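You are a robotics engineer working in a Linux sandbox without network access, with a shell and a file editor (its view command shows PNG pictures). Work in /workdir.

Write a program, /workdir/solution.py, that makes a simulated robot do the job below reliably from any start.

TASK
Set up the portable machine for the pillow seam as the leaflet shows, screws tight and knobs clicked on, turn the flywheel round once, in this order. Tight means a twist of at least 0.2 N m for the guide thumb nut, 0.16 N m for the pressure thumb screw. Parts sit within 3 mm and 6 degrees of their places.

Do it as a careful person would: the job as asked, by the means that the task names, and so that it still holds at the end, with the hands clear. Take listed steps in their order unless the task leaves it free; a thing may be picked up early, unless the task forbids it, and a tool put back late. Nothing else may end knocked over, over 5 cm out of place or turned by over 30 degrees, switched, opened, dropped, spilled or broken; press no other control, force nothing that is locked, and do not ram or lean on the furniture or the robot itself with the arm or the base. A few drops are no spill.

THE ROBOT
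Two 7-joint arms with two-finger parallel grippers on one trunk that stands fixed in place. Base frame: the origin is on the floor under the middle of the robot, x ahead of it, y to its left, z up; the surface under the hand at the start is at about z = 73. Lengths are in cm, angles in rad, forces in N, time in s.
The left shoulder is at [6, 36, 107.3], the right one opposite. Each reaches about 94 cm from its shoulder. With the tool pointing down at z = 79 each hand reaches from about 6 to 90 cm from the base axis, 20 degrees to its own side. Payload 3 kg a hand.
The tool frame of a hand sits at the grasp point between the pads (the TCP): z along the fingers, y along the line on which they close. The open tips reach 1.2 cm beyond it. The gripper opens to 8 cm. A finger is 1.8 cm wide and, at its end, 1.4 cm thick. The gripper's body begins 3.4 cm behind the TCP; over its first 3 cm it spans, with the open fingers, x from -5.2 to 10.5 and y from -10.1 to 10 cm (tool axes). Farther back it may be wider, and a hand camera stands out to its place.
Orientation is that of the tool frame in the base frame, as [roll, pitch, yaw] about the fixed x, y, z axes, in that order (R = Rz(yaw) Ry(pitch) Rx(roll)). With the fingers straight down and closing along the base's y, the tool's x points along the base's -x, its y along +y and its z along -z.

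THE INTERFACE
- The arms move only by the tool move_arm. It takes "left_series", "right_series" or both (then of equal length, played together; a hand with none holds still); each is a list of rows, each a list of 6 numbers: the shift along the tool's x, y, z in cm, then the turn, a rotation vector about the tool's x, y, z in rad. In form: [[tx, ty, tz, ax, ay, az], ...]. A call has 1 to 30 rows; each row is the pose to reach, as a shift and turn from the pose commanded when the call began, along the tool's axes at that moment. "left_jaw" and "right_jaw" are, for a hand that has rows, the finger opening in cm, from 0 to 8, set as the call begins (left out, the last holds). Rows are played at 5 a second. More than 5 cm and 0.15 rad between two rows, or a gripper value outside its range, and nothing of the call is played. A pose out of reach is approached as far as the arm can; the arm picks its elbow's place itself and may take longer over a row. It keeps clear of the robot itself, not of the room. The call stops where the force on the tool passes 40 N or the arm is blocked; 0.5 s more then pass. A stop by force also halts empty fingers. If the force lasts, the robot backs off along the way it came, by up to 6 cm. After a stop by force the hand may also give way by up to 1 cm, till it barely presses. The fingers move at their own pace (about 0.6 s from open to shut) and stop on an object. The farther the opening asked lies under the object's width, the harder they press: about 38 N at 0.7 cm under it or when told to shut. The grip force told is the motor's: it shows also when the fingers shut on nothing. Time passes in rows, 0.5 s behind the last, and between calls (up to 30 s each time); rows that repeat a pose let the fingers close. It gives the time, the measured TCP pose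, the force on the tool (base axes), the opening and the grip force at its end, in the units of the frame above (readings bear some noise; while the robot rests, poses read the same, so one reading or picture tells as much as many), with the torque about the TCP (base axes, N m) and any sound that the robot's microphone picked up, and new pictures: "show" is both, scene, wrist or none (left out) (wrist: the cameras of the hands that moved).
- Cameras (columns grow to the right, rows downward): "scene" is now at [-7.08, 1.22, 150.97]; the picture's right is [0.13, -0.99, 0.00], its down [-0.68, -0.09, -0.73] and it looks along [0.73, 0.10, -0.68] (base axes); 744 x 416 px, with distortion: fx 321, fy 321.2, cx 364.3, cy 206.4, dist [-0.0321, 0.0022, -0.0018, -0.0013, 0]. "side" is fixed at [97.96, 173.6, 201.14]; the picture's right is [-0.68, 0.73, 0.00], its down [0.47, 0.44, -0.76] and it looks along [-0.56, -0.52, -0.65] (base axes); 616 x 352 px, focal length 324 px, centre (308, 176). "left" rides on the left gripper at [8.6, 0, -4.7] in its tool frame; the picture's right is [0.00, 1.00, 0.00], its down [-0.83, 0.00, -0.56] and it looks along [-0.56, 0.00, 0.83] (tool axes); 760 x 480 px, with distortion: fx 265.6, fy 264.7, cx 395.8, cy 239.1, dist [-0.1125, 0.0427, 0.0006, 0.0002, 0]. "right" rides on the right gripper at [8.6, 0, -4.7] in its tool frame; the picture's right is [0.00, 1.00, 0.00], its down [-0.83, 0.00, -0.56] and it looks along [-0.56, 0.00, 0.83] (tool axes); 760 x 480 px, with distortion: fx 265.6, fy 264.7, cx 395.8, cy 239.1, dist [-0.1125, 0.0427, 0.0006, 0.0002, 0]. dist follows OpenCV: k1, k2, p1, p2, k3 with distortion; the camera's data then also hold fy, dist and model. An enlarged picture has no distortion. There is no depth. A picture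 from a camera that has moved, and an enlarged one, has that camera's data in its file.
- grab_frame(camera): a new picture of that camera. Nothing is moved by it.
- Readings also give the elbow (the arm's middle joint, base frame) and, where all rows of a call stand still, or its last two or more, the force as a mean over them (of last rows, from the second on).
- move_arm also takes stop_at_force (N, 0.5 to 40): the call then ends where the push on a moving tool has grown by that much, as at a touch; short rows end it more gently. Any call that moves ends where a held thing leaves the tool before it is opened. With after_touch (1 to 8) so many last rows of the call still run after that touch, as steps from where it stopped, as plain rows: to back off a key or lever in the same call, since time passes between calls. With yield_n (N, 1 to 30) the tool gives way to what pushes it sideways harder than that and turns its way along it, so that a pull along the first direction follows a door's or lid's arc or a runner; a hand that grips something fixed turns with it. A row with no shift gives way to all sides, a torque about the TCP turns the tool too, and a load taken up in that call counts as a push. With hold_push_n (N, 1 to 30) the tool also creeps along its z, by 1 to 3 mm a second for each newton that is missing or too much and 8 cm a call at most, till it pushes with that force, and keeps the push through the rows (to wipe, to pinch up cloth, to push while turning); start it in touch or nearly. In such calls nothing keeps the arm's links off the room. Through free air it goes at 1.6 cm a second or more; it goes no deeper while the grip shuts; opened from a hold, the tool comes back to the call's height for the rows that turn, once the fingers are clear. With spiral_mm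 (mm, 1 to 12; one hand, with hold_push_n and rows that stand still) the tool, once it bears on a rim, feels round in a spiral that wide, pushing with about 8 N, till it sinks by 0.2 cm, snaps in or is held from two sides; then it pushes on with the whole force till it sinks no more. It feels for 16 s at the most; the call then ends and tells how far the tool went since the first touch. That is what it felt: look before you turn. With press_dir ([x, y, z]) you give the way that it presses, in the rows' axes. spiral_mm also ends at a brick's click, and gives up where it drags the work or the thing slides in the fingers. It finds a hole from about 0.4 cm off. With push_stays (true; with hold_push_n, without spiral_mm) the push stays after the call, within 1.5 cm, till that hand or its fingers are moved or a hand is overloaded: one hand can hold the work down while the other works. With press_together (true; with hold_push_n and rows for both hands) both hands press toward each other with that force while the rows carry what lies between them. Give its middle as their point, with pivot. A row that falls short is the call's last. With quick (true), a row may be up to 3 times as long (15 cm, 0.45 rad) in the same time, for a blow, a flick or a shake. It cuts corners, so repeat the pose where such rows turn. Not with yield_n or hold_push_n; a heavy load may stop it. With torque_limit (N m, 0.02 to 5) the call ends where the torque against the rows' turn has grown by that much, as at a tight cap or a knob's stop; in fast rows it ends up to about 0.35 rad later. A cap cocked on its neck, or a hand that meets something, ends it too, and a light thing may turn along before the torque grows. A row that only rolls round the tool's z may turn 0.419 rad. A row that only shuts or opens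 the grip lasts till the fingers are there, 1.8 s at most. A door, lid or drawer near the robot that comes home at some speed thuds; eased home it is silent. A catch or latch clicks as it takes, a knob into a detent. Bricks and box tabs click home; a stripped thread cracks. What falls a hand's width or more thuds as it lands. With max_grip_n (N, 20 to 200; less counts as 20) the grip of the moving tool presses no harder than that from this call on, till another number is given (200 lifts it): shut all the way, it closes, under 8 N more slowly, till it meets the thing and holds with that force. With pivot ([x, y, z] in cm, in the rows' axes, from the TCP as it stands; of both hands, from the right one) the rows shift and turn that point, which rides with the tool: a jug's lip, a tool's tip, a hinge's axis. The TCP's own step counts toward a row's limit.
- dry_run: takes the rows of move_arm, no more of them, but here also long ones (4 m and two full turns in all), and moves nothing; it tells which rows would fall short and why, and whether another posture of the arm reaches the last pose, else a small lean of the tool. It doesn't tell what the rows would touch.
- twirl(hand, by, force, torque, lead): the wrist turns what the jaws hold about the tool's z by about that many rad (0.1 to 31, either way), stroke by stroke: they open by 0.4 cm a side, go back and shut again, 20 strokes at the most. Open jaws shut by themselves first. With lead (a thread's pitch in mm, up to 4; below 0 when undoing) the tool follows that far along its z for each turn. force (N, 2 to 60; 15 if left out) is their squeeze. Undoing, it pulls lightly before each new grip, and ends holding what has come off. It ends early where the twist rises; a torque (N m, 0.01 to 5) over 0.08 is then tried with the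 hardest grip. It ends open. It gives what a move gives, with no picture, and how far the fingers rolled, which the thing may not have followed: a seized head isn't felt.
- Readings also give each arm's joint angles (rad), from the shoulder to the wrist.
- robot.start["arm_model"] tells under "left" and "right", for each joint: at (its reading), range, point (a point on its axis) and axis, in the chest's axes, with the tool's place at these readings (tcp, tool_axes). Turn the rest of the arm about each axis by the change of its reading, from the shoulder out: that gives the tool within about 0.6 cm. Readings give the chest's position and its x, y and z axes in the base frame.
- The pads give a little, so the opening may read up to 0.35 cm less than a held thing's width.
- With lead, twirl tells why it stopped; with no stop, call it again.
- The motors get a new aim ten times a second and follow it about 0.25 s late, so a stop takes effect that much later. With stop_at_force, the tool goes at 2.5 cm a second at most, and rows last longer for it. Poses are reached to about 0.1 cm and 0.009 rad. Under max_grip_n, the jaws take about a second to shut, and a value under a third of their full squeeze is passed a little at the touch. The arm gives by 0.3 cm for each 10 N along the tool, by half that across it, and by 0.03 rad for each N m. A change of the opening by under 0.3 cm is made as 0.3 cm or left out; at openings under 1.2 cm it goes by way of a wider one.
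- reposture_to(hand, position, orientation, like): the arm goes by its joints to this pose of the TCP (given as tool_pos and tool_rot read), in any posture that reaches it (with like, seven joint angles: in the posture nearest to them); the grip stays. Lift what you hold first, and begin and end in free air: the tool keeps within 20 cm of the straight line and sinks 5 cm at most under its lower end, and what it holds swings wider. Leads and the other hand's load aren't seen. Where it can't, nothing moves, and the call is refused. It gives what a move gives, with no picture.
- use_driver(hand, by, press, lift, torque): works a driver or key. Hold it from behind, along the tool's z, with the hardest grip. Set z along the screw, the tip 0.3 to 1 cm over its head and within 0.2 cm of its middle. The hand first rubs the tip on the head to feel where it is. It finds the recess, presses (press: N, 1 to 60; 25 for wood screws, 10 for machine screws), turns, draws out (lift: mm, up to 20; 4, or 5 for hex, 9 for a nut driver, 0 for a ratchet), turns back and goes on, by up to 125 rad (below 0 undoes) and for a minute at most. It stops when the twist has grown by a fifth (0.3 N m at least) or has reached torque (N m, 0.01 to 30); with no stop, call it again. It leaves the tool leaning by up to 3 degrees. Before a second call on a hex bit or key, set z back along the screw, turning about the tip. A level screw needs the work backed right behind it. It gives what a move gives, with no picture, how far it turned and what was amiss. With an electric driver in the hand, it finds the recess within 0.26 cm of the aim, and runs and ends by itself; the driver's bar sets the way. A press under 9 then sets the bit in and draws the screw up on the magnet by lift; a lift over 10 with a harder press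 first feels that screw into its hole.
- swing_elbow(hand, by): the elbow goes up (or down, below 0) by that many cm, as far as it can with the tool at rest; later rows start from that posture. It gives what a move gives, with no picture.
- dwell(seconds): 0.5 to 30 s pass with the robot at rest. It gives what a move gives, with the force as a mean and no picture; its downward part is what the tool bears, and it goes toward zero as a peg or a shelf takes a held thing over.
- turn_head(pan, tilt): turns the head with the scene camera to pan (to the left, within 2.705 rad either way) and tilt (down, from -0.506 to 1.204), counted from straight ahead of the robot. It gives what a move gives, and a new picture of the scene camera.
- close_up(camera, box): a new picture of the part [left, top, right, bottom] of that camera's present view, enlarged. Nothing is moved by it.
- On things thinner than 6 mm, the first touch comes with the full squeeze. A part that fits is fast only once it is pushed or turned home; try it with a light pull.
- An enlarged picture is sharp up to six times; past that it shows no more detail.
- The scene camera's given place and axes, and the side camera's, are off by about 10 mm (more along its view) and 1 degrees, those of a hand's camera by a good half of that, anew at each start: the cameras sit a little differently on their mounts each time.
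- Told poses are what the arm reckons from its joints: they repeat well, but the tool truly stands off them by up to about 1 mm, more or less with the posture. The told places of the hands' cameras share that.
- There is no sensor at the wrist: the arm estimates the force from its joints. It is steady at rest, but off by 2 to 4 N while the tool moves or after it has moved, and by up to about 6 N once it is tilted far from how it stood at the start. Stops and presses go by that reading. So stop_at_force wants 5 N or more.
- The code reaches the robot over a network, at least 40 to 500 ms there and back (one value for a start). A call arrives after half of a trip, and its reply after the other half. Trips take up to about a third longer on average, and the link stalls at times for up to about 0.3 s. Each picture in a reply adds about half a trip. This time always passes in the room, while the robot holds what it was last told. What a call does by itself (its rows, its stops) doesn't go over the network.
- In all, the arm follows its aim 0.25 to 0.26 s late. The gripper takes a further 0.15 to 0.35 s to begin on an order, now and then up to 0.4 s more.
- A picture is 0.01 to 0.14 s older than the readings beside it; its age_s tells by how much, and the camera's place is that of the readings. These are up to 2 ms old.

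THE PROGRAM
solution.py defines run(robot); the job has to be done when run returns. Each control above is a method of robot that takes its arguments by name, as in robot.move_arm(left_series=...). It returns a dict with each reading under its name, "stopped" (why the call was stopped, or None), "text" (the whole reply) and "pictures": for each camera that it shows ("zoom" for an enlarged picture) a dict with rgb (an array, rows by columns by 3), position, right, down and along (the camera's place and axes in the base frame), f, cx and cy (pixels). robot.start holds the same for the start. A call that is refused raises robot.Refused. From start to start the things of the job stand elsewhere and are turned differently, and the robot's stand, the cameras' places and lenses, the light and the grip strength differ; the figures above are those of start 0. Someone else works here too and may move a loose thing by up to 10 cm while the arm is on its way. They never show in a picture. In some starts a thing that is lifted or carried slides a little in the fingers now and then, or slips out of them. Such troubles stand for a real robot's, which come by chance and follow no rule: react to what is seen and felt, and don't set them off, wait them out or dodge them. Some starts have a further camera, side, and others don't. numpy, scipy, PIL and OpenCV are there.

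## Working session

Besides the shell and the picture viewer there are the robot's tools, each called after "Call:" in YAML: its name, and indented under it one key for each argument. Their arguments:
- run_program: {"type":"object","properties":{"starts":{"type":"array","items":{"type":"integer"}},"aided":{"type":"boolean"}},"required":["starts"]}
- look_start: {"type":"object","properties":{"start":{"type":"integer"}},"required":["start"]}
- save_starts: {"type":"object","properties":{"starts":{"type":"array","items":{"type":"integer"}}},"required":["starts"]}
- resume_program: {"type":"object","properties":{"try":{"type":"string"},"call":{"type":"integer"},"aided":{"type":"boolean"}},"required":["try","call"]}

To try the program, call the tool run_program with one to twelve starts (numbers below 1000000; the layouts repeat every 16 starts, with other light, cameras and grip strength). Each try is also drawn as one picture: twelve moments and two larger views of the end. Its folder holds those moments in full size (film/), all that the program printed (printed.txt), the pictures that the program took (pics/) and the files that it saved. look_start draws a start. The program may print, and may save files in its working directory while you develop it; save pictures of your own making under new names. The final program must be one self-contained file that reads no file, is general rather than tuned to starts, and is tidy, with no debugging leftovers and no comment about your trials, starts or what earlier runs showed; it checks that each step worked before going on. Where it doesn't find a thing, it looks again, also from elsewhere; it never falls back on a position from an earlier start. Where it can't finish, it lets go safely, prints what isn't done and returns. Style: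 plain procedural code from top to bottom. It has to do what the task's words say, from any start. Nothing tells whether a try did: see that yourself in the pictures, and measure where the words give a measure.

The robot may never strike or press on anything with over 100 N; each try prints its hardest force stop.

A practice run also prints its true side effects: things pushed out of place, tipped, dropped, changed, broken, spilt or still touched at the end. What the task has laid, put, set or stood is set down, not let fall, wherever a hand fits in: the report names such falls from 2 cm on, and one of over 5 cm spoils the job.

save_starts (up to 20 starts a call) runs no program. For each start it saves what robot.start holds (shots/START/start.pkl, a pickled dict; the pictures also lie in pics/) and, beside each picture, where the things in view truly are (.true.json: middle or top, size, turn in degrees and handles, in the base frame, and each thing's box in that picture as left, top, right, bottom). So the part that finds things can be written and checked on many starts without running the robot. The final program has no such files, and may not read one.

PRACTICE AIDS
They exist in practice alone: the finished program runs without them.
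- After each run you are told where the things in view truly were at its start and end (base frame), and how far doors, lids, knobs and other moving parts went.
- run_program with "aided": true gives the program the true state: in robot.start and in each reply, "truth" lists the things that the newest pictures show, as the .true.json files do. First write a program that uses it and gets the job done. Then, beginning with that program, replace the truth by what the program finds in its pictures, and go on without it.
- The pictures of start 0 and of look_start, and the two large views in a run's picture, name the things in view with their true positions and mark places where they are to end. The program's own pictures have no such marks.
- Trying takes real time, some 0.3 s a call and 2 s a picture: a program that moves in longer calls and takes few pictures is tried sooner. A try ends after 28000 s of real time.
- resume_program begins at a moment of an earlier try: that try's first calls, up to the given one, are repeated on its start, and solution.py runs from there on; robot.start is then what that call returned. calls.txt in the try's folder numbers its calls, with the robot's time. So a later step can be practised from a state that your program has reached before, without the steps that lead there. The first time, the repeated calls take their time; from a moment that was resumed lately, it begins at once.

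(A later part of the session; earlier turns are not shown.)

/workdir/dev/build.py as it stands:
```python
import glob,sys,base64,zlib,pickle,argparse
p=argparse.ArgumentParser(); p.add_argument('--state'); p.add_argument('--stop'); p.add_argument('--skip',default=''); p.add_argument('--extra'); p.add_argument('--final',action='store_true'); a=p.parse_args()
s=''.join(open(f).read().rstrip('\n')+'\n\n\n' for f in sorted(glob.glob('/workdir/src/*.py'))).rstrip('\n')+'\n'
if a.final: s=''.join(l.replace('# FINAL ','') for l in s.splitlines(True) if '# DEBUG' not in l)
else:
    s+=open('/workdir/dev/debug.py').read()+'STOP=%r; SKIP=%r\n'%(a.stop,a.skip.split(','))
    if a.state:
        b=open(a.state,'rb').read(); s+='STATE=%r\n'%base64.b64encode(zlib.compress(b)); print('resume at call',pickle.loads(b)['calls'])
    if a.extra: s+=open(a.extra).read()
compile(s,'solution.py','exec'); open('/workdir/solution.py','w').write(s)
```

```bash
cd /workdir; python3 dev/brief.py 040; grep -E "pin 0|wheel|turned|SETB|!!" runs/040_start100/log.txt | sed -E 's/  +/ /g' | cut -c1-130; cat /tmp/plan_a.txt | cut -c1-200
```

```text
100: pin 48,(0.6 0) felt -15,(1.5 0) spoo -12,(1.5 0) cap -6,(0.6 0) flyw 370
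[330 800s] !! move_arm snap []
[336 808s] SEATED pin 0.72 [-0.01 -0. -0.06 -0.87 -0.53 0. ] true [ 0.03 -0.05 0.02] yaw 255 tilt 0
[356 850s] pin 0.58 [ 0.01 -0.06 -0.07 -0.16 -0.06 -0. ] ERR [-0.02 0.07 -0.03] tilt 0/0
[358 852s] pin 0.65 [ 0. -0.05 -0.15 -0.13 0.08 0. ] ERR [-0.02 0.06 -0.11] tilt 0/0
[360 856s] pin 0.64 [ 0.02 -0.05 -0.06 -0.08 -0.09 0. ] ERR [-0.02 0.05 -0.03] tilt 0/0
[385 910s] pin 0.89 [-0.01 -0.09 -0.08 -0.17 -0.35 0. ] ERR [-0.09 0.13 -0.04] tilt 0/0
[387 914s] pin 0.84 [-0.01 -0.08 -0.08 -0.36 -0.26 0. ] ERR [-0.08 0.12 -0.02] tilt 0/0
[389 917s] pin 0.81 [-0.02 -0.07 -0.1 -0.38 -0.17 -0. ] ERR [-0.08 0.11 -0.02] tilt 0/0
[391 920s] pin 0.80 [-0.02 -0.06 -0.12 -0.38 -0.12 -0. ] ERR [-0.08 0.11 -0.02] tilt 0/0
[420 981s] pin 0.74 [-0.07 -0.09 -0.09 0.56 0.81 0. ] ERR [-0.14 0.03 0.06] tilt 1/0
[422 985s] pin 0.72 [-0.02 -0.05 -0.07 0.63 0.61 -0. ] ERR [-0.14 0.06 0.02] tilt 1/0
[424 988s] pin 0.73 [-0.02 -0.03 -0.05 0.8 0.67 -0. ] ERR [-0.14 0.06 0.02] tilt 1/0
[426 991s] pin 0.73 [-0.02 -0.03 -0.04 0.76 0.6 0. ] ERR [-0.14 0.06 0.05] tilt 1/0
[432 1004s] !! move_arm snap []
[438 1012s] ===== flywheel
[447 1040s] wheel 2 0 [-1.8, 0.3, 0.9] [0.22, -0.1, -0.08]
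[449 1049s] turned 6.13 [-2.3, 1.6, -1.0] [-0.05 -0.22 -0.05] ERR [-0.15 -0.11 0.04] yaw 0.6
[452 1055s] wheel 90 88 [-2.0, -0.4, -1.6] [0.43, 0.01, -0.1]
[454 1063s] turned 6.09 [-1.1, 0.7, -0.9] [-0.04 -0.21 -0.09] ERR [-0.15 -0.11 0.04] yaw 0.6
[457 1069s] wheel 184 182 [-2.3, 1.7, -0.4] [0.44, -0.07, -0.32]
[459 1077s] turned 6.11 [-3.5, 1.9, -3.9] [-0.09 -0.2 -0.12] ERR [-0.15 -0.11 0.04] yaw 0.6
[462 1084s] wheel 280 278 [-2.7, 1.7, -0.4] [0.18, 0.0, -0.28]
[464 1092s] turned 6.15 [-1.7, 2.4, -4.5] [-0.09 -0.23 -0.12] ERR [-0.15 -0.11 0.04] yaw 0.6
[467 1097s] wheel 12 370 [-1.5, 0.5, -2.1] [0.49, 0.04, -0.13]
start 0 mat [67.5 27.5] [74. 19.] -90 195s -17.4 lift 3 +pl+gu+wi+sc+pi+pi+sp
start 1 mat [72.5  7.5] [62. -5.] -100 205s -18.5 lift 2 +co+gu+wi+te+sc+pi+pi
start 2 mat [62.5 12.5] [70.  4.] -90 100s -14.8 lift 3 +co+gu+sc+pi+pi
start 3 mat [62.5 27.5] [72. 18.] -100 77s -13.3 lift 4 +gu+te+sc
start 4 mat [67.5 22.5] [68. 12.] -100 111s -15.5 | fetch screw r(81,-9) y3 t15 m7.8 r(64,-39) y-1 t15 m7.9 lift 2 +gu+sc+pi+pi
start 5 mat [72.5 17.5] [76.  7.] -90 105s -20.8 | fetch screw r(85,-20) y51 t22 m3.0 r(58,-3) y32 t22 m7.1 lift 2 +gu+te+sp+pi
```

```bash
cd /workdir && python3 dev/build.py; wc -l /tmp/plan_a.txt
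```

```text
7 /tmp/plan_a.txt
```

Call:
run_program:
  starts: [144,145,148,151,152,153,154,155,156,157,158,159]
  aided: true

```text
start 144: the program ran to its end; ended at 2129 s after 1051 calls; force stops 0; side effects: none; picture: runs/041_start144/film.png
truly, at the start (base frame, cm): portable machine middle [62.8, 28.0, 84.2], turned 1.0 degrees; bobbin case middle [51.8, 43.0, 74.4], turned -90.0 degrees; wound bobbin middle [56.5, 50.5, 74.3], turned 9.0 degrees; throat plate middle [61.3, 43.5, 74.7], turned -90.0 degrees; bobbin cover middle [51.8, 54.7, 74.5], turned -90.0 degrees; half-inch edge guide middle [72.6, 44.0, 74.3], turned -90.0 degrees; bed extension middle [69.2, 54.0, 75.6], turned -90.0 degrees; spool felt middle [66.8, -13.5, 74.7], turned -90.0 degrees; top spool middle [53.0, -24.1, 75.9], turned 144.0 degrees; spare bobbin middle [55.4, -19.2, 74.3], turned -5.0 degrees; guide thumb nut middle [46.4, 42.5, 74.0], turned 92.0 degrees; pressure thumb screw middle [83.4, -21.5, 73.8], turned 113.0 degrees; tension knob middle [65.7, -2.1, 73.8], turned 170.0 degrees; width knob middle [75.5, -16.6, 74.5], turned -127.0 degrees; spool holder pin middle [63.4, -22.5, 74.5], turned -148.0 degrees; spool cap middle [52.3, -14.9, 74.3], turned 59.0 degrees
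truly, at the end (base frame, cm): portable machine middle [74.5, 19.3, 84.2], turned -89.0 degrees; bobbin case middle [71.1, 28.6, 77.5], turned -45.0 degrees; wound bobbin middle [71.2, 28.7, 77.6], turned 9.0 degrees; throat plate middle [72.9, 28.6, 78.4], turned -89.0 degrees; bobbin cover middle [71.2, 28.6, 79.0], turned -89.0 degrees; half-inch edge guide middle [71.8, 24.3, 78.8], turned -90.0 degrees; bed extension middle [74.4, 35.0, 76.3], turned -90.0 degrees; spool felt middle [76.4, 11.0, 94.8], turned 121.0 degrees; top spool middle [76.4, 11.1, 97.2], turned -170.0 degrees; spare bobbin middle [76.5, 4.6, 94.4], turned -140.0 degrees; guide thumb nut middle [69.6, 22.5, 79.9], turned -117.0 degrees; pressure thumb screw middle [76.3, 29.2, 94.4], turned 168.0 degrees; tension knob middle [76.3, 23.4, 94.3], turned 141.0 degrees; width knob middle [76.4, 17.4, 94.3], turned -80.0 degrees; spool holder pin middle [76.5, 11.0, 97.0], turned 151.0 degrees; spool cap middle [76.5, 11.0, 100.2], turned 120.0 degrees
plate: the plate is not where it was
The machine is set up and its flywheel turned round once.

start 145: the program ran to its end; ended at 2447 s after 1298 calls; force stops 1, the hardest at 40 N; side effects: none; picture: runs/041_start145/film.png
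truly, at the start (base frame, cm): portable machine middle [70.9, -2.7, 84.2], turned 179.0 degrees; bobbin case middle [56.8, 23.0, 74.4], turned -90.0 degrees; wound bobbin middle [74.7, 27.8, 74.3], turned 35.0 degrees; throat plate middle [66.3, 23.5, 74.7], turned -90.0 degrees; bobbin cover middle [56.8, 34.7, 74.5], turned -90.0 degrees; half-inch edge guide middle [87.8, 19.9, 73.6], turned -162.0 degrees; bed extension middle [74.2, 34.0, 75.6], turned -90.0 degrees; spool felt middle [71.8, -33.5, 74.7], turned -90.0 degrees; top spool middle [74.4, -39.8, 75.9], turned 3.0 degrees; spare bobbin middle [75.4, -47.4, 73.6], turned 73.0 degrees; guide thumb nut middle [63.6, 33.2, 74.4], turned 37.0 degrees; pressure thumb screw middle [87.5, -36.3, 73.8], turned -93.0 degrees; tension knob middle [69.4, -23.5, 73.8], turned -76.0 degrees; width knob middle [85.5, -24.8, 73.8], turned -168.0 degrees; spool holder pin middle [68.5, -43.7, 74.7], turned -135.0 degrees; spool cap middle [57.3, -36.0, 74.3], turned -82.0 degrees
truly, at the end (base frame, cm): portable machine middle [62.6, -4.2, 84.2], turned -101.0 degrees; bobbin case middle [61.3, 5.6, 77.5], turned -162.0 degrees; throat plate middle [62.9, 5.2, 78.4], turned -101.0 degrees; bobbin cover middle [61.3, 5.5, 79.0], turned -101.0 degrees; half-inch edge guide middle [60.9, 1.2, 78.8], turned -101.0 degrees; bed extension middle [65.7, 11.1, 76.3], turned -101.0 degrees; spool felt middle [62.9, -12.7, 94.8], turned 32.0 degrees; top spool middle [62.9, -12.7, 97.2], turned 21.0 degrees; spare bobbin middle [61.6, -19.0, 94.4], turned -45.0 degrees; guide thumb nut middle [58.5, -0.1, 79.9], turned -55.0 degrees; pressure thumb screw middle [66.4, 5.1, 94.4], turned 25.0 degrees; tension knob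 middle [65.3, -0.6, 94.3], turned -57.0 degrees; width knob middle [64.1, -6.5, 94.3], turned 121.0 degrees; spool holder pin middle [62.9, -12.8, 97.0], turned 123.0 degrees; spool cap middle [62.9, -12.7, 100.2], turned -85.0 degrees; flywheel middle [60.7, -23.4, 89.8], turned to 372.4 degrees (shut 0.0, open 360.0)
truly, parts that move: flywheel turns from 0 (shut) to 360 (open) degrees: 372.4 at the start, 372.4 to 372.4 on the way, 372.4 at the end
case: the case has turned in the fingers
case: the case is not where it was
bobbin: the machine is not where it was
bobbin: no hand can bring the bobbin to its place
bobbin: no hand can bring the bobbin to its place
bobbin: the right hand met something on its way
plate: the right hand met something on its way
plate: the plate is not where it was
guide: the guide is not where it was
pin: the pin is not where it was
The machine is set up and its flywheel turned round once.

start 148: the program ran to its end; ended at 2107 s after 1058 calls; force stops 0; side effects: none; picture: runs/041_start148/film.png
truly, at the start (base frame, cm): portable machine middle [65.2, 13.9, 84.2], turned 44.0 degrees; bobbin case middle [51.8, 38.0, 74.4], turned -90.0 degrees; wound bobbin middle [52.8, 43.2, 74.3], turned 88.0 degrees; throat plate middle [61.3, 38.5, 74.7], turned -90.0 degrees; bobbin cover middle [51.8, 49.7, 74.5], turned -90.0 degrees; half-inch edge guide middle [72.6, 39.0, 74.3], turned -90.0 degrees; bed extension middle [69.2, 49.0, 75.6], turned -90.0 degrees; spool felt middle [66.8, -18.5, 74.7], turned -90.0 degrees; top spool middle [59.6, -24.2, 75.9], turned 138.0 degrees; spare bobbin middle [49.1, -27.1, 74.3], turned -165.0 degrees; guide thumb nut middle [57.2, 46.9, 74.4], turned 113.0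 degrees; pressure thumb screw middle [80.9, -8.6, 73.8], turned -27.0 degrees; tension knob middle [53.2, -21.8, 74.5], turned -146.0 degrees; width knob middle [81.4, -26.3, 73.8], turned -113.0 degrees; spool holder pin middle [66.6, -22.9, 74.5], turned 117.0 degrees; spool cap middle [59.1, -16.4, 74.3], turned 105.0 degrees
truly, at the end (base frame, cm): portable machine middle [68.2, 13.4, 84.2], turned -100.0 degrees; throat plate middle [68.2, 22.9, 78.4], turned -99.0 degrees; bobbin cover middle [66.5, 23.1, 79.0], turned -100.0 degrees; half-inch edge guide middle [66.3, 18.9, 78.8], turned -96.0 degrees; bed extension middle [70.8, 28.8, 76.3], turned -100.0 degrees; spool felt middle [68.6, 4.8, 94.8], turned -116.0 degrees; top spool middle [68.6, 4.8, 97.2], turned 158.0 degrees; spare bobbin middle [67.6, -1.4, 94.4], turned -69.0 degrees; guide thumb nut middle [63.9, 17.4, 79.9], turned -3.0 degrees; pressure thumb screw middle [71.7, 22.8, 94.4], turned -90.0 degrees; tension knob middle [70.7, 17.1, 94.3], turned -125.0 degrees; width knob middle [69.7, 11.2, 94.3], turned -98.0 degrees; spool holder pin middle [68.7, 4.9, 97.0], turned 155.0 degrees; spool cap middle [68.7, 4.9, 100.2], turned 50.0 degrees; flywheel middle [66.9, -5.9, 89.8], turned to 373.2 degrees (shut 0.0, open 360.0); thread parts tray middle [63.0, -22.5, 74.0], turned -90.0 degrees
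truly, parts that move: flywheel turns from 0 (shut) to 360 (open) degrees: 373.2 at the start, 373.2 to 373.2 on the way, 373.2 at the end
screw: the left hand met something on its way
screw: the left hand met something on its way
screw: the left hand met something on its way
The machine is set up and its flywheel turned round once.

start 151: the program ran to its end; ended at 1871 s after 926 calls; force stops 0; side effects: none; picture: runs/041_start151/film.png
truly, at the start (base frame, cm): portable machine middle [59.5, 9.0, 84.2], turned -167.0 degrees; bobbin case middle [46.8, 38.0, 74.4], turned -90.0 degrees; wound bobbin middle [46.8, 44.0, 74.3], turned -90.0 degrees; throat plate middle [56.3, 38.5, 74.7], turned -90.0 degrees; bobbin cover middle [46.8, 49.7, 74.5], turned -90.0 degrees; half-inch edge guide middle [67.6, 39.0, 74.3], turned -90.0 degrees; bed extension middle [64.2, 49.0, 75.6], turned -90.0 degrees; spool felt middle [61.8, -18.5, 74.7], turned -90.0 degrees; top spool middle [59.2, -26.6, 75.9], turned 89.0 degrees; spare bobbin middle [58.5, -33.0, 73.6], turned -94.0 degrees; guide thumb nut middle [53.2, 45.3, 74.4], turned -54.0 degrees; pressure thumb screw middle [76.2, -26.8, 73.8], turned -140.0 degrees; tension knob middle [58.0, -8.0, 73.8], turned 0.0 degrees; width knob middle [71.1, -20.5, 74.5], turned 149.0 degrees; spool holder pin middle [63.8, -26.3, 74.5], turned 144.0 degrees; spool cap middle [47.8, -19.7, 74.3], turned -61.0 degrees
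truly, at the end (base frame, cm): portable machine middle [72.1, 10.9, 84.2], turned -89.0 degrees; bobbin case middle [68.6, 20.3, 77.5], turned -58.0 degrees; wound bobbin middle [68.7, 20.3, 77.6], turned 15.0 degrees; throat plate middle [70.3, 20.2, 78.4], turned -89.0 degrees; bobbin cover middle [68.6, 20.1, 79.0], turned -89.0 degrees; half-inch edge guide middle [69.2, 15.8, 78.8], turned -87.0 degrees; bed extension middle [71.7, 26.6, 76.3], turned -89.0 degrees; spool felt middle [74.2, 2.6, 94.8], turned 76.0 degrees; top spool middle [74.1, 2.6, 97.2], turned 105.0 degrees; spare bobbin middle [74.4, -3.8, 94.4], turned 133.0 degrees; guide thumb nut middle [67.1, 14.1, 79.9], turned -89.0 degrees; pressure thumb screw middle [73.7, 20.9, 94.4], turned -81.0 degrees; tension knob middle [73.9, 15.1, 94.3], turned -14.0 degrees; width knob middle [74.0, 9.1, 94.3], turned 180.0 degrees; spool holder pin middle [74.2, 2.7, 96.9], turned -134.0 degrees; spool cap middle [74.2, 2.7, 100.1], turned -165.0 degrees
case: the case is not where it was
The machine is set up and its flywheel turned round once.

start 152: the program ran to its end; ended at 2223 s after 931 calls; force stops 0; side effects: none; picture: runs/041_start152/film.png
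truly, at the start (base frame, cm): portable machine middle [69.7, 0.1, 84.2], turned -126.0 degrees; bobbin case middle [56.8, 28.0, 74.4], turned -90.0 degrees; wound bobbin middle [56.8, 34.0, 74.3], turned -90.0 degrees; throat plate middle [66.3, 28.5, 74.7], turned -90.0 degrees; bobbin cover middle [56.8, 39.7, 74.5], turned -90.0 degrees; half-inch edge guide middle [77.6, 29.0, 74.3], turned -90.0 degrees; bed extension middle [74.2, 39.0, 75.6], turned -90.0 degrees; spool felt middle [71.8, -28.5, 74.7], turned -90.0 degrees; top spool middle [58.9, -34.8, 75.9], turned 42.0 degrees; spare bobbin middle [58.7, -42.7, 73.6], turned -107.0 degrees; guide thumb nut middle [62.5, 38.5, 74.4], turned -90.0 degrees; pressure thumb screw middle [79.2, -36.5, 74.5], turned -90.0 degrees; tension knob middle [70.1, -22.3, 73.8], turned 99.0 degrees; width knob middle [86.0, -29.1, 73.8], turned 111.0 degrees; spool holder pin middle [75.3, -33.8, 74.5], turned 49.0 degrees; spool cap middle [63.8, -29.7, 74.3], turned -160.0 degrees
truly, at the end (base frame, cm): portable machine middle [68.2, 3.2, 84.2], turned -81.0 degrees; throat plate middle [65.2, 12.2, 78.4], turned -81.0 degrees; bobbin cover middle [63.6, 11.9, 79.0], turned -81.0 degrees; half-inch edge guide middle [64.7, 7.8, 78.8], turned -78.0 degrees; bed extension middle [65.8, 18.7, 76.3], turned -80.0 degrees; spool felt middle [71.5, -4.7, 94.8], turned -94.0 degrees; top spool middle [71.4, -4.8, 97.2], turned 67.0 degrees; spare bobbin middle [72.4, -11.1, 94.4], turned 127.0 degrees; guide thumb nut middle [62.9, 5.7, 79.9], turned -49.0 degrees; pressure thumb screw middle [68.5, 13.3, 94.4], turned -36.0 degrees; tension knob middle [69.5, 7.6, 94.3], turned 23.0 degrees; width knob middle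 [70.4, 1.6, 94.3], turned 127.0 degrees; spool holder pin middle [71.4, -4.7, 96.9], turned -139.0 degrees; spool cap middle [71.4, -4.7, 100.1], turned -142.0 degrees; flywheel middle [73.1, -15.4, 89.8], turned to 369.9 degrees (shut 0.0, open 360.0)
truly, parts that move: flywheel turns from 0 (shut) to 360 (open) degrees: 369.9 at the start, 369.9 to 369.9 on the way, 369.9 at the end
guide: the guide is not where it was
The machine is set up and its flywheel turned round once.

start 153: the program ran to its end; ended at 1935 s after 927 calls; force stops 1, the hardest at 45 N; side effects: none; picture: runs/041_start153/film.png
truly, at the start (base frame, cm): portable machine middle [77.0, 11.1, 84.2], turned 171.0 degrees; bobbin case middle [60.9, 32.9, 74.4], turned -89.0 degrees; wound bobbin middle [62.0, 39.1, 74.3], turned 85.0 degrees; throat plate middle [70.4, 33.6, 74.7], turned -89.0 degrees; bobbin cover middle [60.6, 44.5, 74.5], turned -89.0 degrees; half-inch edge guide middle [81.7, 34.3, 74.3], turned -89.0 degrees; bed extension middle [78.0, 44.3, 75.6], turned -89.0 degrees; spool felt middle [76.8, -23.5, 74.7], turned -90.0 degrees; top spool middle [69.2, -31.5, 75.9], turned -90.0 degrees; spare bobbin middle [61.8, -31.5, 74.3], turned -90.0 degrees; guide thumb nut middle [66.3, 43.5, 74.4], turned -89.0 degrees; pressure thumb screw middle [83.6, -26.4, 74.5], turned -165.0 degrees; tension knob middle [58.7, -13.1, 73.8], turned -95.0 degrees; width knob middle [90.7, -18.8, 73.8], turned -50.0 degrees; spool holder pin middle [74.9, -28.9, 74.5], turned 9.0 degrees; spool cap middle [75.5, -15.0, 73.6], turned -92.0 degrees
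truly, at the end (base frame, cm): portable machine middle [75.9, 9.5, 84.2], turned -90.0 degrees; bobbin case middle [72.5, 18.9, 77.5], turned -73.0 degrees; throat plate middle [74.2, 18.8, 78.4], turned -90.0 degrees; bobbin cover middle [72.6, 18.7, 79.0], turned -90.0 degrees; half-inch edge guide middle [73.1, 14.4, 78.8], turned -90.0 degrees; bed extension middle [75.8, 25.2, 76.3], turned -90.0 degrees; spool felt middle [77.9, 1.2, 94.8], turned 150.0 degrees; top spool middle [77.9, 1.1, 97.2], turned -60.0 degrees; spare bobbin middle [77.9, -5.2, 94.4], turned -134.0 degrees; guide thumb nut middle [70.9, 12.7, 79.9], turned -59.0 degrees; pressure thumb screw middle [77.7, 19.4, 94.4], turned -176.0 degrees; tension knob middle [77.7, 13.6, 94.3], turned -2.0 degrees; width knob middle [77.8, 7.6, 94.3], turned 112.0 degrees; spool holder pin middle [77.8, 1.2, 97.0], turned 136.0 degrees; spool cap middle [77.8, 1.2, 100.2], turned -153.0 degrees; flywheel middle [77.9, -9.7, 89.8], turned to 371.1 degrees (shut 0.0, open 360.0)
truly, parts that move: flywheel turns from 0 (shut) to 360 (open) degrees: 371.1 at the start, 371.1 to 371.1 on the way, 371.1 at the end
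guide: the guide is not where it was
The machine is set up and its flywheel turned round once.

start 154: the program ran to its end; ended at 2340 s after 1070 calls; force stops 0; side effects: none; picture: runs/041_start154/film.png
truly, at the start (base frame, cm): portable machine middle [59.0, 1.4, 84.2], turned -8.0 degrees; bobbin case middle [46.8, 28.0, 74.4], turned -90.0 degrees; wound bobbin middle [50.1, 34.5, 74.3], turned -108.0 degrees; throat plate middle [56.3, 28.5, 74.7], turned -90.0 degrees; bobbin cover middle [46.8, 39.7, 74.5], turned -90.0 degrees; half-inch edge guide middle [81.6, 20.0, 73.6], turned -67.0 degrees; bed extension middle [64.2, 39.0, 75.6], turned -90.0 degrees; spool felt middle [63.3, -29.2, 74.7], turned -91.0 degrees; top spool middle [53.1, -38.6, 75.9], turned 126.0 degrees; spare bobbin middle [48.2, -37.0, 74.3], turned -91.0 degrees; guide thumb nut middle [52.5, 38.5, 74.4], turned -90.0 degrees; pressure thumb screw middle [76.6, -37.9, 73.8], turned 163.0 degrees; tension knob middle [47.9, -21.6, 73.8], turned -9.0 degrees; width knob middle [74.3, -20.3, 73.8], turned -58.0 degrees; spool holder pin middle [62.3, -38.6, 74.5], turned -82.0 degrees; spool cap middle [48.6, -16.0, 73.6], turned 37.0 degrees
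truly, at the end (base frame, cm): portable machine middle [64.0, 2.2, 84.2], turned -100.0 degrees; bobbin case middle [62.5, 12.1, 77.5], turned -142.0 degrees; throat plate middle [64.2, 11.8, 78.4], turned -99.0 degrees; bobbin cover middle [62.5, 12.0, 79.0], turned -100.0 degrees; half-inch edge guide middle [62.3, 7.8, 78.8], turned -96.0 degrees; bed extension middle [66.8, 17.7, 76.3], turned -100.0 degrees; spool felt middle [64.4, -6.2, 94.8], turned -95.0 degrees; top spool middle [64.4, -6.2, 97.2], turned 159.0 degrees; spare bobbin middle [63.3, -12.6, 94.4], turned 49.0 degrees; guide thumb nut middle [59.8, 6.4, 79.9], turned -99.0 degrees; pressure thumb screw middle [67.7, 11.6, 94.4], turned 172.0 degrees; tension knob middle [66.6, 5.9, 94.3], turned -42.0 degrees; width knob middle [65.6, 0.0, 94.3], turned 111.0 degrees; spool holder pin middle [64.4, -6.3, 97.0], turned 154.0 degrees; spool cap middle [64.4, -6.3, 100.2], turned 80.0 degrees; flywheel middle [62.5, -17.0, 89.8], turned to 370.8 degrees (shut 0.0, open 360.0)
truly, parts that move: flywheel turns from 0 (shut) to 360 (open) degrees: 370.8 at the start, 370.8 to 370.8 on the way, 370.8 at the end
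guide: the left hand met something on its way
The machine is set up and its flywheel turned round once.

start 155: the program ran to its end; ended at 1865 s after 888 calls; force stops 0; side effects: none; picture: runs/041_start155/film.png
truly, at the start (base frame, cm): portable machine middle [67.6, 7.0, 84.2], turned -86.0 degrees; bobbin case middle [52.7, 34.6, 74.4], turned 8.0 degrees; wound bobbin middle [46.5, 27.7, 73.6], turned -107.0 degrees; throat plate middle [61.3, 33.5, 74.7], turned -90.0 degrees; bobbin cover middle [51.8, 44.7, 74.5], turned -90.0 degrees; half-inch edge guide middle [72.6, 34.0, 74.3], turned -90.0 degrees; bed extension middle [70.2, 42.8, 75.6], turned -87.0 degrees; spool felt middle [66.8, -23.5, 74.7], turned -90.0 degrees; top spool middle [56.0, -30.2, 75.9], turned 179.0 degrees; spare bobbin middle [64.8, -32.9, 74.3], turned 6.0 degrees; guide thumb nut middle [52.6, 39.5, 74.4], turned 92.0 degrees; pressure thumb screw middle [71.1, -29.5, 74.5], turned -125.0 degrees; tension knob middle [55.1, -12.5, 73.8], turned 167.0 degrees; width knob middle [82.6, -24.3, 73.8], turned 21.0 degrees; spool holder pin middle [72.7, -34.5, 74.5], turned -174.0 degrees; spool cap middle [51.7, -23.6, 74.3], turned -54.0 degrees
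truly, at the end (base frame, cm): portable machine middle [72.7, 8.3, 84.2], turned -82.0 degrees; bobbin case middle [68.1, 17.0, 77.5], turned 45.0 degrees; throat plate middle [69.9, 17.3, 78.4], turned -82.0 degrees; bobbin cover middle [68.2, 17.0, 79.0], turned -82.0 degrees; half-inch edge guide middle [69.4, 12.8, 78.8], turned -82.0 degrees; bed extension middle [70.5, 23.9, 76.3], turned -81.0 degrees; spool felt middle [75.8, 0.4, 94.8], turned 83.0 degrees; top spool middle [75.8, 0.3, 97.2], turned -155.0 degrees; spare bobbin middle [76.7, -6.0, 94.4], turned 45.0 degrees; guide thumb nut middle [67.4, 10.9, 79.9], turned 102.0 degrees; pressure thumb screw middle [73.2, 18.4, 94.4], turned -65.0 degrees; tension knob middle [74.0, 12.6, 94.3], turned -155.0 degrees; width knob middle [74.9, 6.7, 94.3], turned 57.0 degrees; spool holder pin middle [75.8, 0.4, 96.9], turned -171.0 degrees; spool cap middle [75.8, 0.4, 100.1], turned -24.0 degrees; flywheel middle [77.4, -10.4, 89.8], turned to 372.2 degrees (shut 0.0, open 360.0)
truly, parts that move: flywheel turns from 0 (shut) to 360 (open) degrees: 372.2 at the start, 372.2 to 372.2 on the way, 372.2 at the end
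The machine is set up and its flywheel turned round once.

start 156: the program ran to its end; ended at 447 s after 320 calls; force stops 0; side effects: none; picture: runs/041_start156/film.png
truly, at the start (base frame, cm): portable machine middle [64.7, 17.9, 84.2], turned 147.0 degrees; bobbin case middle [51.3, 43.1, 74.4], turned -89.0 degrees; wound bobbin middle [62.4, 49.2, 74.3], turned 32.0 degrees; throat plate middle [60.8, 43.8, 74.7], turned -89.0 degrees; bobbin cover middle [51.0, 54.8, 74.5], turned -89.0 degrees; half-inch edge guide middle [72.0, 44.5, 74.3], turned -89.0 degrees; bed extension middle [68.4, 54.5, 75.6], turned -89.0 degrees; spool felt middle [66.8, -13.5, 74.7], turned -90.0 degrees; top spool middle [57.6, -19.0, 75.9], turned 28.0 degrees; spare bobbin middle [69.2, -22.4, 74.3], turned -7.0 degrees; guide thumb nut middle [56.7, 53.7, 74.4], turned -89.0 degrees; pressure thumb screw middle [74.2, -21.5, 74.5], turned -90.0 degrees; tension knob middle [52.0, -16.6, 74.5], turned 139.0 degrees; width knob middle [79.8, -5.9, 73.8], turned 112.0 degrees; spool holder pin middle [62.9, -19.0, 74.5], turned 3.0 degrees; spool cap middle [47.1, -4.2, 73.6], turned -118.0 degrees
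truly, at the end (base frame, cm): portable machine middle [70.4, 19.0, 84.2], turned -90.0 degrees; bobbin case middle [67.1, 28.4, 77.5], turned -73.0 degrees; wound bobbin middle [67.1, 28.5, 77.6], turned -39.0 degrees; throat plate middle [56.7, 35.0, 73.2], turned -99.0 degrees; bobbin cover middle [51.0, 54.8, 74.5], turned -89.0 degrees; half-inch edge guide middle [72.0, 44.5, 74.3], turned -89.0 degrees; bed extension middle [68.4, 54.5, 75.6], turned -89.0 degrees; spool felt middle [66.8, -13.5, 74.7], turned -90.0 degrees; top spool middle [57.6, -19.0, 75.9], turned 28.0 degrees; spare bobbin middle [69.2, -22.4, 74.3], turned -7.0 degrees; guide thumb nut middle [56.7, 53.7, 74.4], turned -89.0 degrees; pressure thumb screw middle [74.2, -21.5, 74.5], turned -90.0 degrees; tension knob middle [52.0, -16.6, 74.5], turned 139.0 degrees; width knob middle [79.8, -5.9, 73.8], turned 112.0 degrees; spool holder pin middle [62.9, -19.0, 74.5], turned 3.0 degrees; spool cap middle [47.1, -4.2, 73.6], turned -118.0 degrees
plate: the left hand met something on its way
plate: no hand can bring the plate to its place
plate: no hand can bring the plate to its place
plate: no hand can bring the plate to its place
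plate: no hand can bring the plate to its place
plate: no hand can bring the plate to its place
plate: no hand can bring the plate to its place
plate: no hand can bring the plate to its place
plate: no hand can bring the plate to its place
plate: no hand can bring the plate to its place
Not done: plate, cover, guide, nut, extension, width knob, tension knob, screw, spare bobbin, pin, felt, spool, cap, flywheel.

start 157: the program ran to its end; ended at 2261 s after 993 calls; force stops 0; side effects: none; picture: runs/041_start157/film.png
truly, at the start (base frame, cm): portable machine middle [53.3, -5.0, 84.2], turned 128.0 degrees; bobbin case middle [41.9, 21.2, 74.4], turned -105.0 degrees; wound bobbin middle [46.8, 16.1, 73.6], turned -7.0 degrees; throat plate middle [51.3, 23.5, 74.7], turned -90.0 degrees; bobbin cover middle [48.6, 30.3, 74.5], turned -100.0 degrees; half-inch edge guide middle [65.3, 24.8, 74.3], turned -46.0 degrees; bed extension middle [59.2, 34.0, 75.6], turned -90.0 degrees; spool felt middle [56.8, -33.5, 74.7], turned -90.0 degrees; top spool middle [50.3, -44.2, 75.9], turned 86.0 degrees; spare bobbin middle [36.1, -40.0, 73.6], turned -92.0 degrees; guide thumb nut middle [42.1, 29.5, 74.4], turned 128.0 degrees; pressure thumb screw middle [71.5, -30.8, 73.8], turned -146.0 degrees; tension knob middle [41.8, -33.5, 74.5], turned -90.0 degrees; width knob middle [64.8, -31.6, 74.5], turned -10.0 degrees; spool holder pin middle [41.7, -41.8, 74.5], turned 104.0 degrees; spool cap middle [51.8, -34.8, 74.3], turned -13.0 degrees
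truly, at the end (base frame, cm): portable machine middle [66.2, -0.8, 84.2], turned -78.0 degrees; bobbin case middle [61.0, 7.7, 77.5], turned 147.0 degrees; wound bobbin middle [61.0, 7.8, 77.6], turned -85.0 degrees; throat plate middle [62.7, 8.0, 78.4], turned -78.0 degrees; bobbin cover middle [61.0, 7.6, 79.0], turned -79.0 degrees; half-inch edge guide middle [62.4, 3.6, 78.8], turned -77.0 degrees; bed extension middle [62.9, 14.6, 76.3], turned 101.0 degrees; spool felt middle [69.8, -8.4, 94.8], turned 12.0 degrees; top spool middle [69.8, -8.5, 97.2], turned 128.0 degrees; spare bobbin middle [71.1, -14.7, 94.4], turned 55.0 degrees; guide thumb nut middle [60.7, 1.4, 79.9], turned 75.0 degrees; pressure thumb screw middle [65.9, 9.3, 94.4], turned -70.0 degrees; tension knob middle [67.2, 3.6, 94.3], turned -63.0 degrees; width knob middle [68.4, -2.3, 94.3], turned -45.0 degrees; spool holder pin middle [69.8, -8.5, 97.0], turned 42.0 degrees; spool cap middle [69.8, -8.5, 100.2], turned 14.0 degrees
bobbin: the machine is not where it was
bobbin: no hand can bring the bobbin to its place
The machine is set up and its flywheel turned round once.

start 158: the program ran to its end; ended at 2050 s after 907 calls; force stops 0; side effects: none; picture: runs/041_start158/film.png
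truly, at the start (base frame, cm): portable machine middle [59.6, 15.6, 84.2], turned -7.0 degrees; bobbin case middle [46.9, 41.2, 74.4], turned -83.0 degrees; wound bobbin middle [55.9, 48.1, 74.3], turned -178.0 degrees; throat plate middle [56.2, 42.8, 74.7], turned -83.0 degrees; bobbin cover middle [45.1, 46.4, 74.5], turned 85.0 degrees; half-inch edge guide middle [78.0, 36.4, 73.6], turned -149.0 degrees; bed extension middle [62.9, 54.1, 75.6], turned -83.0 degrees; spool felt middle [61.8, -13.5, 74.7], turned -90.0 degrees; top spool middle [45.1, -20.0, 75.9], turned 157.0 degrees; spare bobbin middle [49.6, -19.7, 74.3], turned -62.0 degrees; guide thumb nut middle [51.3, 52.3, 74.4], turned -83.0 degrees; pressure thumb screw middle [69.2, -21.5, 74.5], turned -90.0 degrees; tension knob middle [58.3, -5.2, 73.8], turned 90.0 degrees; width knob middle [75.4, -9.8, 73.8], turned 161.0 degrees; spool holder pin middle [64.2, -18.0, 74.5], turned -2.0 degrees; spool cap middle [43.5, -2.0, 73.6], turned -164.0 degrees
truly, at the end (base frame, cm): portable machine middle [66.4, 18.5, 84.2], turned -90.0 degrees; throat plate middle [64.8, 27.8, 78.4], turned -90.0 degrees; bobbin cover middle [63.2, 27.7, 79.0], turned 90.0 degrees; half-inch edge guide middle [63.8, 23.4, 78.8], turned -89.0 degrees; bed extension middle [66.3, 34.2, 76.3], turned -90.0 degrees; spool felt middle [68.4, 10.3, 94.8], turned 90.0 degrees; top spool middle [68.3, 10.2, 97.2], turned 58.0 degrees; spare bobbin middle [68.4, 3.8, 94.4], turned 13.0 degrees; guide thumb nut middle [61.5, 21.7, 79.9], turned -42.0 degrees; pressure thumb screw middle [68.3, 28.4, 94.4], turned 16.0 degrees; tension knob middle [68.3, 22.6, 94.3], turned 45.0 degrees; width knob middle [68.3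, 16.6, 94.3], turned -140.0 degrees; spool holder pin middle [68.4, 10.2, 97.0], turned -164.0 degrees; spool cap middle [68.4, 10.2, 100.2], turned -149.0 degrees; flywheel middle [68.4, -0.7, 89.8], turned to 372.2 degrees (shut 0.0, open 360.0); thread parts tray middle [58.0, -17.5, 74.0], turned -90.0 degrees
truly, parts that move: flywheel turns from 0 (shut) to 360 (open) degrees: 372.2 at the start, 372.2 to 372.2 on the way, 372.2 at the end
The machine is set up and its flywheel turned round once.

start 159: the program ran to its end; ended at 1965 s after 973 calls; force stops 0; side effects: none; picture: runs/041_start159/film.png
truly, at the start (base frame, cm): portable machine middle [63.2, 7.5, 84.2], turned 0.0 degrees; bobbin case middle [51.8, 38.0, 74.4], turned -90.0 degrees; wound bobbin middle [60.5, 30.9, 73.6], turned -72.0 degrees; throat plate middle [61.3, 38.5, 74.7], turned -90.0 degrees; bobbin cover middle [51.8, 49.7, 74.5], turned -90.0 degrees; half-inch edge guide middle [72.6, 39.0, 74.3], turned -90.0 degrees; bed extension middle [69.2, 49.0, 75.6], turned -90.0 degrees; spool felt middle [66.8, -18.5, 74.7], turned -90.0 degrees; top spool middle [60.9, -26.0, 75.9], turned -168.0 degrees; spare bobbin middle [49.3, -27.0, 74.3], turned 169.0 degrees; guide thumb nut middle [57.5, 48.5, 74.4], turned -90.0 degrees; pressure thumb screw middle [72.0, -23.4, 74.5], turned 42.0 degrees; tension knob middle [58.6, -8.1, 73.8], turned 74.0 degrees; width knob middle [80.4, -16.2, 73.8], turned -101.0 degrees; spool holder pin middle [74.0, -26.5, 74.5], turned 74.0 degrees; spool cap middle [51.7, -20.1, 74.3], turned 81.0 degrees
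truly, at the end (base frame, cm): portable machine middle [70.8, 14.5, 84.2], turned -91.0 degrees; bobbin case middle [67.6, 24.0, 77.5], turned -136.0 degrees; wound bobbin middle [67.7, 24.1, 77.6], turned 4.0 degrees; throat plate middle [69.3, 24.0, 78.4], turned -90.0 degrees; bobbin cover middle [67.6, 23.9, 79.0], turned -90.0 degrees; half-inch edge guide middle [68.1, 19.7, 78.8], turned -87.0 degrees; bed extension middle [71.0, 30.2, 76.3], turned -91.0 degrees; spool felt middle [72.6, 6.1, 94.8], turned -75.0 degrees; top spool middle [72.5, 6.2, 97.2], turned -152.0 degrees; spare bobbin middle [72.6, -0.2, 94.4], turned 124.0 degrees; guide thumb nut middle [65.9, 17.9, 79.9], turned -89.0 degrees; pressure thumb screw middle [72.8, 24.4, 94.4], turned -9.0 degrees; tension knob middle [72.7, 18.6, 94.3], turned 59.0 degrees; width knob middle [72.6, 12.6, 94.3], turned -86.0 degrees; spool holder pin middle [72.6, 6.2, 96.9], turned -75.0 degrees; spool cap middle [72.6, 6.2, 100.1], turned 102.0 degrees
bobbin: the bobbin is not where it was
The machine is set up and its flywheel turned round once.
```

```bash
cd /workdir; python3 dev/brief.py 041; tail -n +7 /tmp/plan_a.txt | grep -E "FAIL|NO PL|Error" | cut -c1-200; wc -l /tmp/plan_a.txt
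```

```text
144: case 8,(1.6 0) bobb 0,(1.4 0) plat X-6,(1.1 0 y-1) cove 7,(1.4 0 y0) guid -1,(1.1 0 y0) nut 107,S29,112,S17,(0.1 0) exte 9,(2.0 0 y-1) widt 21,(0.8 0) tens 21,(0.8 0) scre -5,(0.8 0) spar -4,(0.9 0) pin 59,(0.6 0) felt -6,(1.6 2) spoo -9,(1.6 1) cap 11,(0.8 0) flyw 368
145: case X-9,X20,(1.2 0) bobb 59,S19,XXXX plat TXX-2,(0.5 0 y0) cove -6,(0.2 0 y1) guid X11,(1.4 0 y0) nut 15,(0.9 0) exte 20,(2.4 0 y0) widt 67,S22,(0.3 0) tens 73,S15,(0.6 0) scre 17,S-9,(0.8 0) spar -9,(0.6 0) pin X53,(0.8 2) felt -5,(0.2 0) spoo -9,(0.2 0) cap -2,(0.2 1) flyw 372
148: case 2,(1.2 0) bobb 0,(1.3 0) plat 3,(0.7 0 y0) cove 8,(0.2 0 y0) guid -16,(1.4 0 y0) nut 117,S19,(1.1 0) exte 12,(1.8 0 y0) widt 19,(1.2 0) tens 77,S18,(0.9 0) scre XTXX-5,(1.0 0) spar -10,(0.8 0) pin 58,(0.7 0) felt -15,(1.0 0) spoo -12,(1.0 1) cap 66,-10,(0.7 1) flyw 374
151: case X12,(1.5 0) bobb 12,(1.6 0) plat 17,(0.9 0 y-1) cove -4,(0.2 0 y0) guid -2,(1.2 0 y0) nut 0,(1.0 0) exte 8,(1.0 0 y0) widt 20,(0.8 0) tens 15,(0.8 0) scre 18,S-3,(1.5 0) spar 150,S6,(0.6 0) pin 57,(0.8 0) felt -10,(0.6 1) spoo -8,(0.6 0) cap 3,(0.8 0) flyw 368
152: case 15,(0.9 0) bobb 3,(0.8 0) plat 3,(1.2 0 y0) cove -4,(1.1 0 y0) guid X-13,(1.3 0 y1) nut 93,S7,(0.2 0) exte 5,(0.9 0 y1) widt 71,S15,(0.3 0) tens 22,(0.8 0) scre -10,(0.4 0) spar 152,S5,(0.4 0) pin 60,(0.2 0) felt -13,(1.2 0) spoo -12,(1.0 0) cap 2,(0.2 0) flyw 372
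153: case 7,(1.5 0) bobb 0,(0.6 0) plat 12,(0.8 0 y-1) cove -4,(0.8 0 y0) guid X-2,(0.8 0 y-1) nut -3,(1.8 0) exte -11,(1.4 0 y0) widt 21,(0.0 0) tens 16,(1.0 0) scre -14,(1.0 0) spar 5,(1.0 0) pin 49,(0.0 0) felt -22,(1.0 0) spoo -5,(1.4 0) cap 8,(0.0 0) flyw 370
154: case 17,(0.3 0) bobb 9,(0.8 0) plat 14,(0.7 0 y-1) cove 8,(0.2 0 y0) guid TX-2,(0.5 0 y0) nut 120,S23,122,S32,33,S28,95,S13,(1.3 0) exte 19,(0.9 0 y0) widt 23,(0.4 0) tens 66,S14,(0.2 0) scre -14,(1.1 0) spar -4,(0.2 0) pin 51,(0.3 0) felt -13,(1.1 0) spoo -13,(1.3 1) cap 5,(1.1 1) flyw 370
155: case 5,(0.6 0) bobb -1,(1.8 0) plat -4,(0.2 0 y-1) cove 2,(0.9 0 y0) guid -6,(0.4 0 y0) nut 8,(0.9 0) exte -5,(2.0 0 y0) widt 22,(0.4 0) tens 17,(0.2 0) scre -7,(0.3 0) spar 5,(0.7 0) pin 56,(0.9 0) felt 0,(1.6 0) spoo -3,(0.8 0) cap 3,(0.9 0) flyw 372
156: case 12,(0.6 0) bobb -3,(1.6 0) plat XXXXXXXXXX
157: case 23,(1.7 0) bobb 11,XX plat 18,(1.8 0 y-1) cove 8,(1.6 0 y0) guid 10,(1.9 0 y-1) nut 13,(1.3 0) exte 260,S40,8,(0.7 0 y-1) widt 23,(0.6 0) tens 66,S25,(0.1 0) scre 24,S-1,(1.0 0) spar 5,(0.8 0) pin 56,(0.3 0) felt -6,(1.3 0) spoo -6,(0.3 0) cap 8,(0.3 1) flyw 370
158: case 14,(2.5 0) bobb 0,(0.9 0) plat 22,S25,46,S16,(1.7 0 y0) cove 1,(2.2 0 y-1) guid -5,(2.6 0 y0) nut 6,(1.0 0) exte 7,(1.0 0 y0) widt 64,S22,(0.0 0) tens 61,S20,(0.0 0) scre -8,(0.0 0) spar -2,(1.0 0) pin 52,(0.0 0) felt -6,(1.0 0) spoo -6,(1.4 0) cap 2,(1.0 0) flyw 370
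159: case 10,(1.6 0) bobb X2,(1.6 0) plat 19,(2.1 0 y0) cove 6,(1.6 0 y0) guid -7,(1.6 0 y1) nut 8,(0.6 0) exte 11,(1.2 0 y0) widt 16,(0.8 0) tens 17,(0.8 0) scre -7,(0.8 0) spar -3,(0.7 0) pin 54,(0.5 0) felt -2,(0.9 0) spoo -8,(0.7 1) cap 2,(0.7 0) flyw 370
start 20 mat [77.5 12.5] [76.  3.] -110 1635s -113.2 | FETCH FAIL screw [ 90.9 -18.7] lift 2 +gu| width knob r(91,-36) y37 t30 m0.7 r(61,6) y24 t30 m6.0 +wi| FAIL screw [ 90.9 -18.7] 1 0 +pi+pi
21 /tmp/plan_a.txt
```

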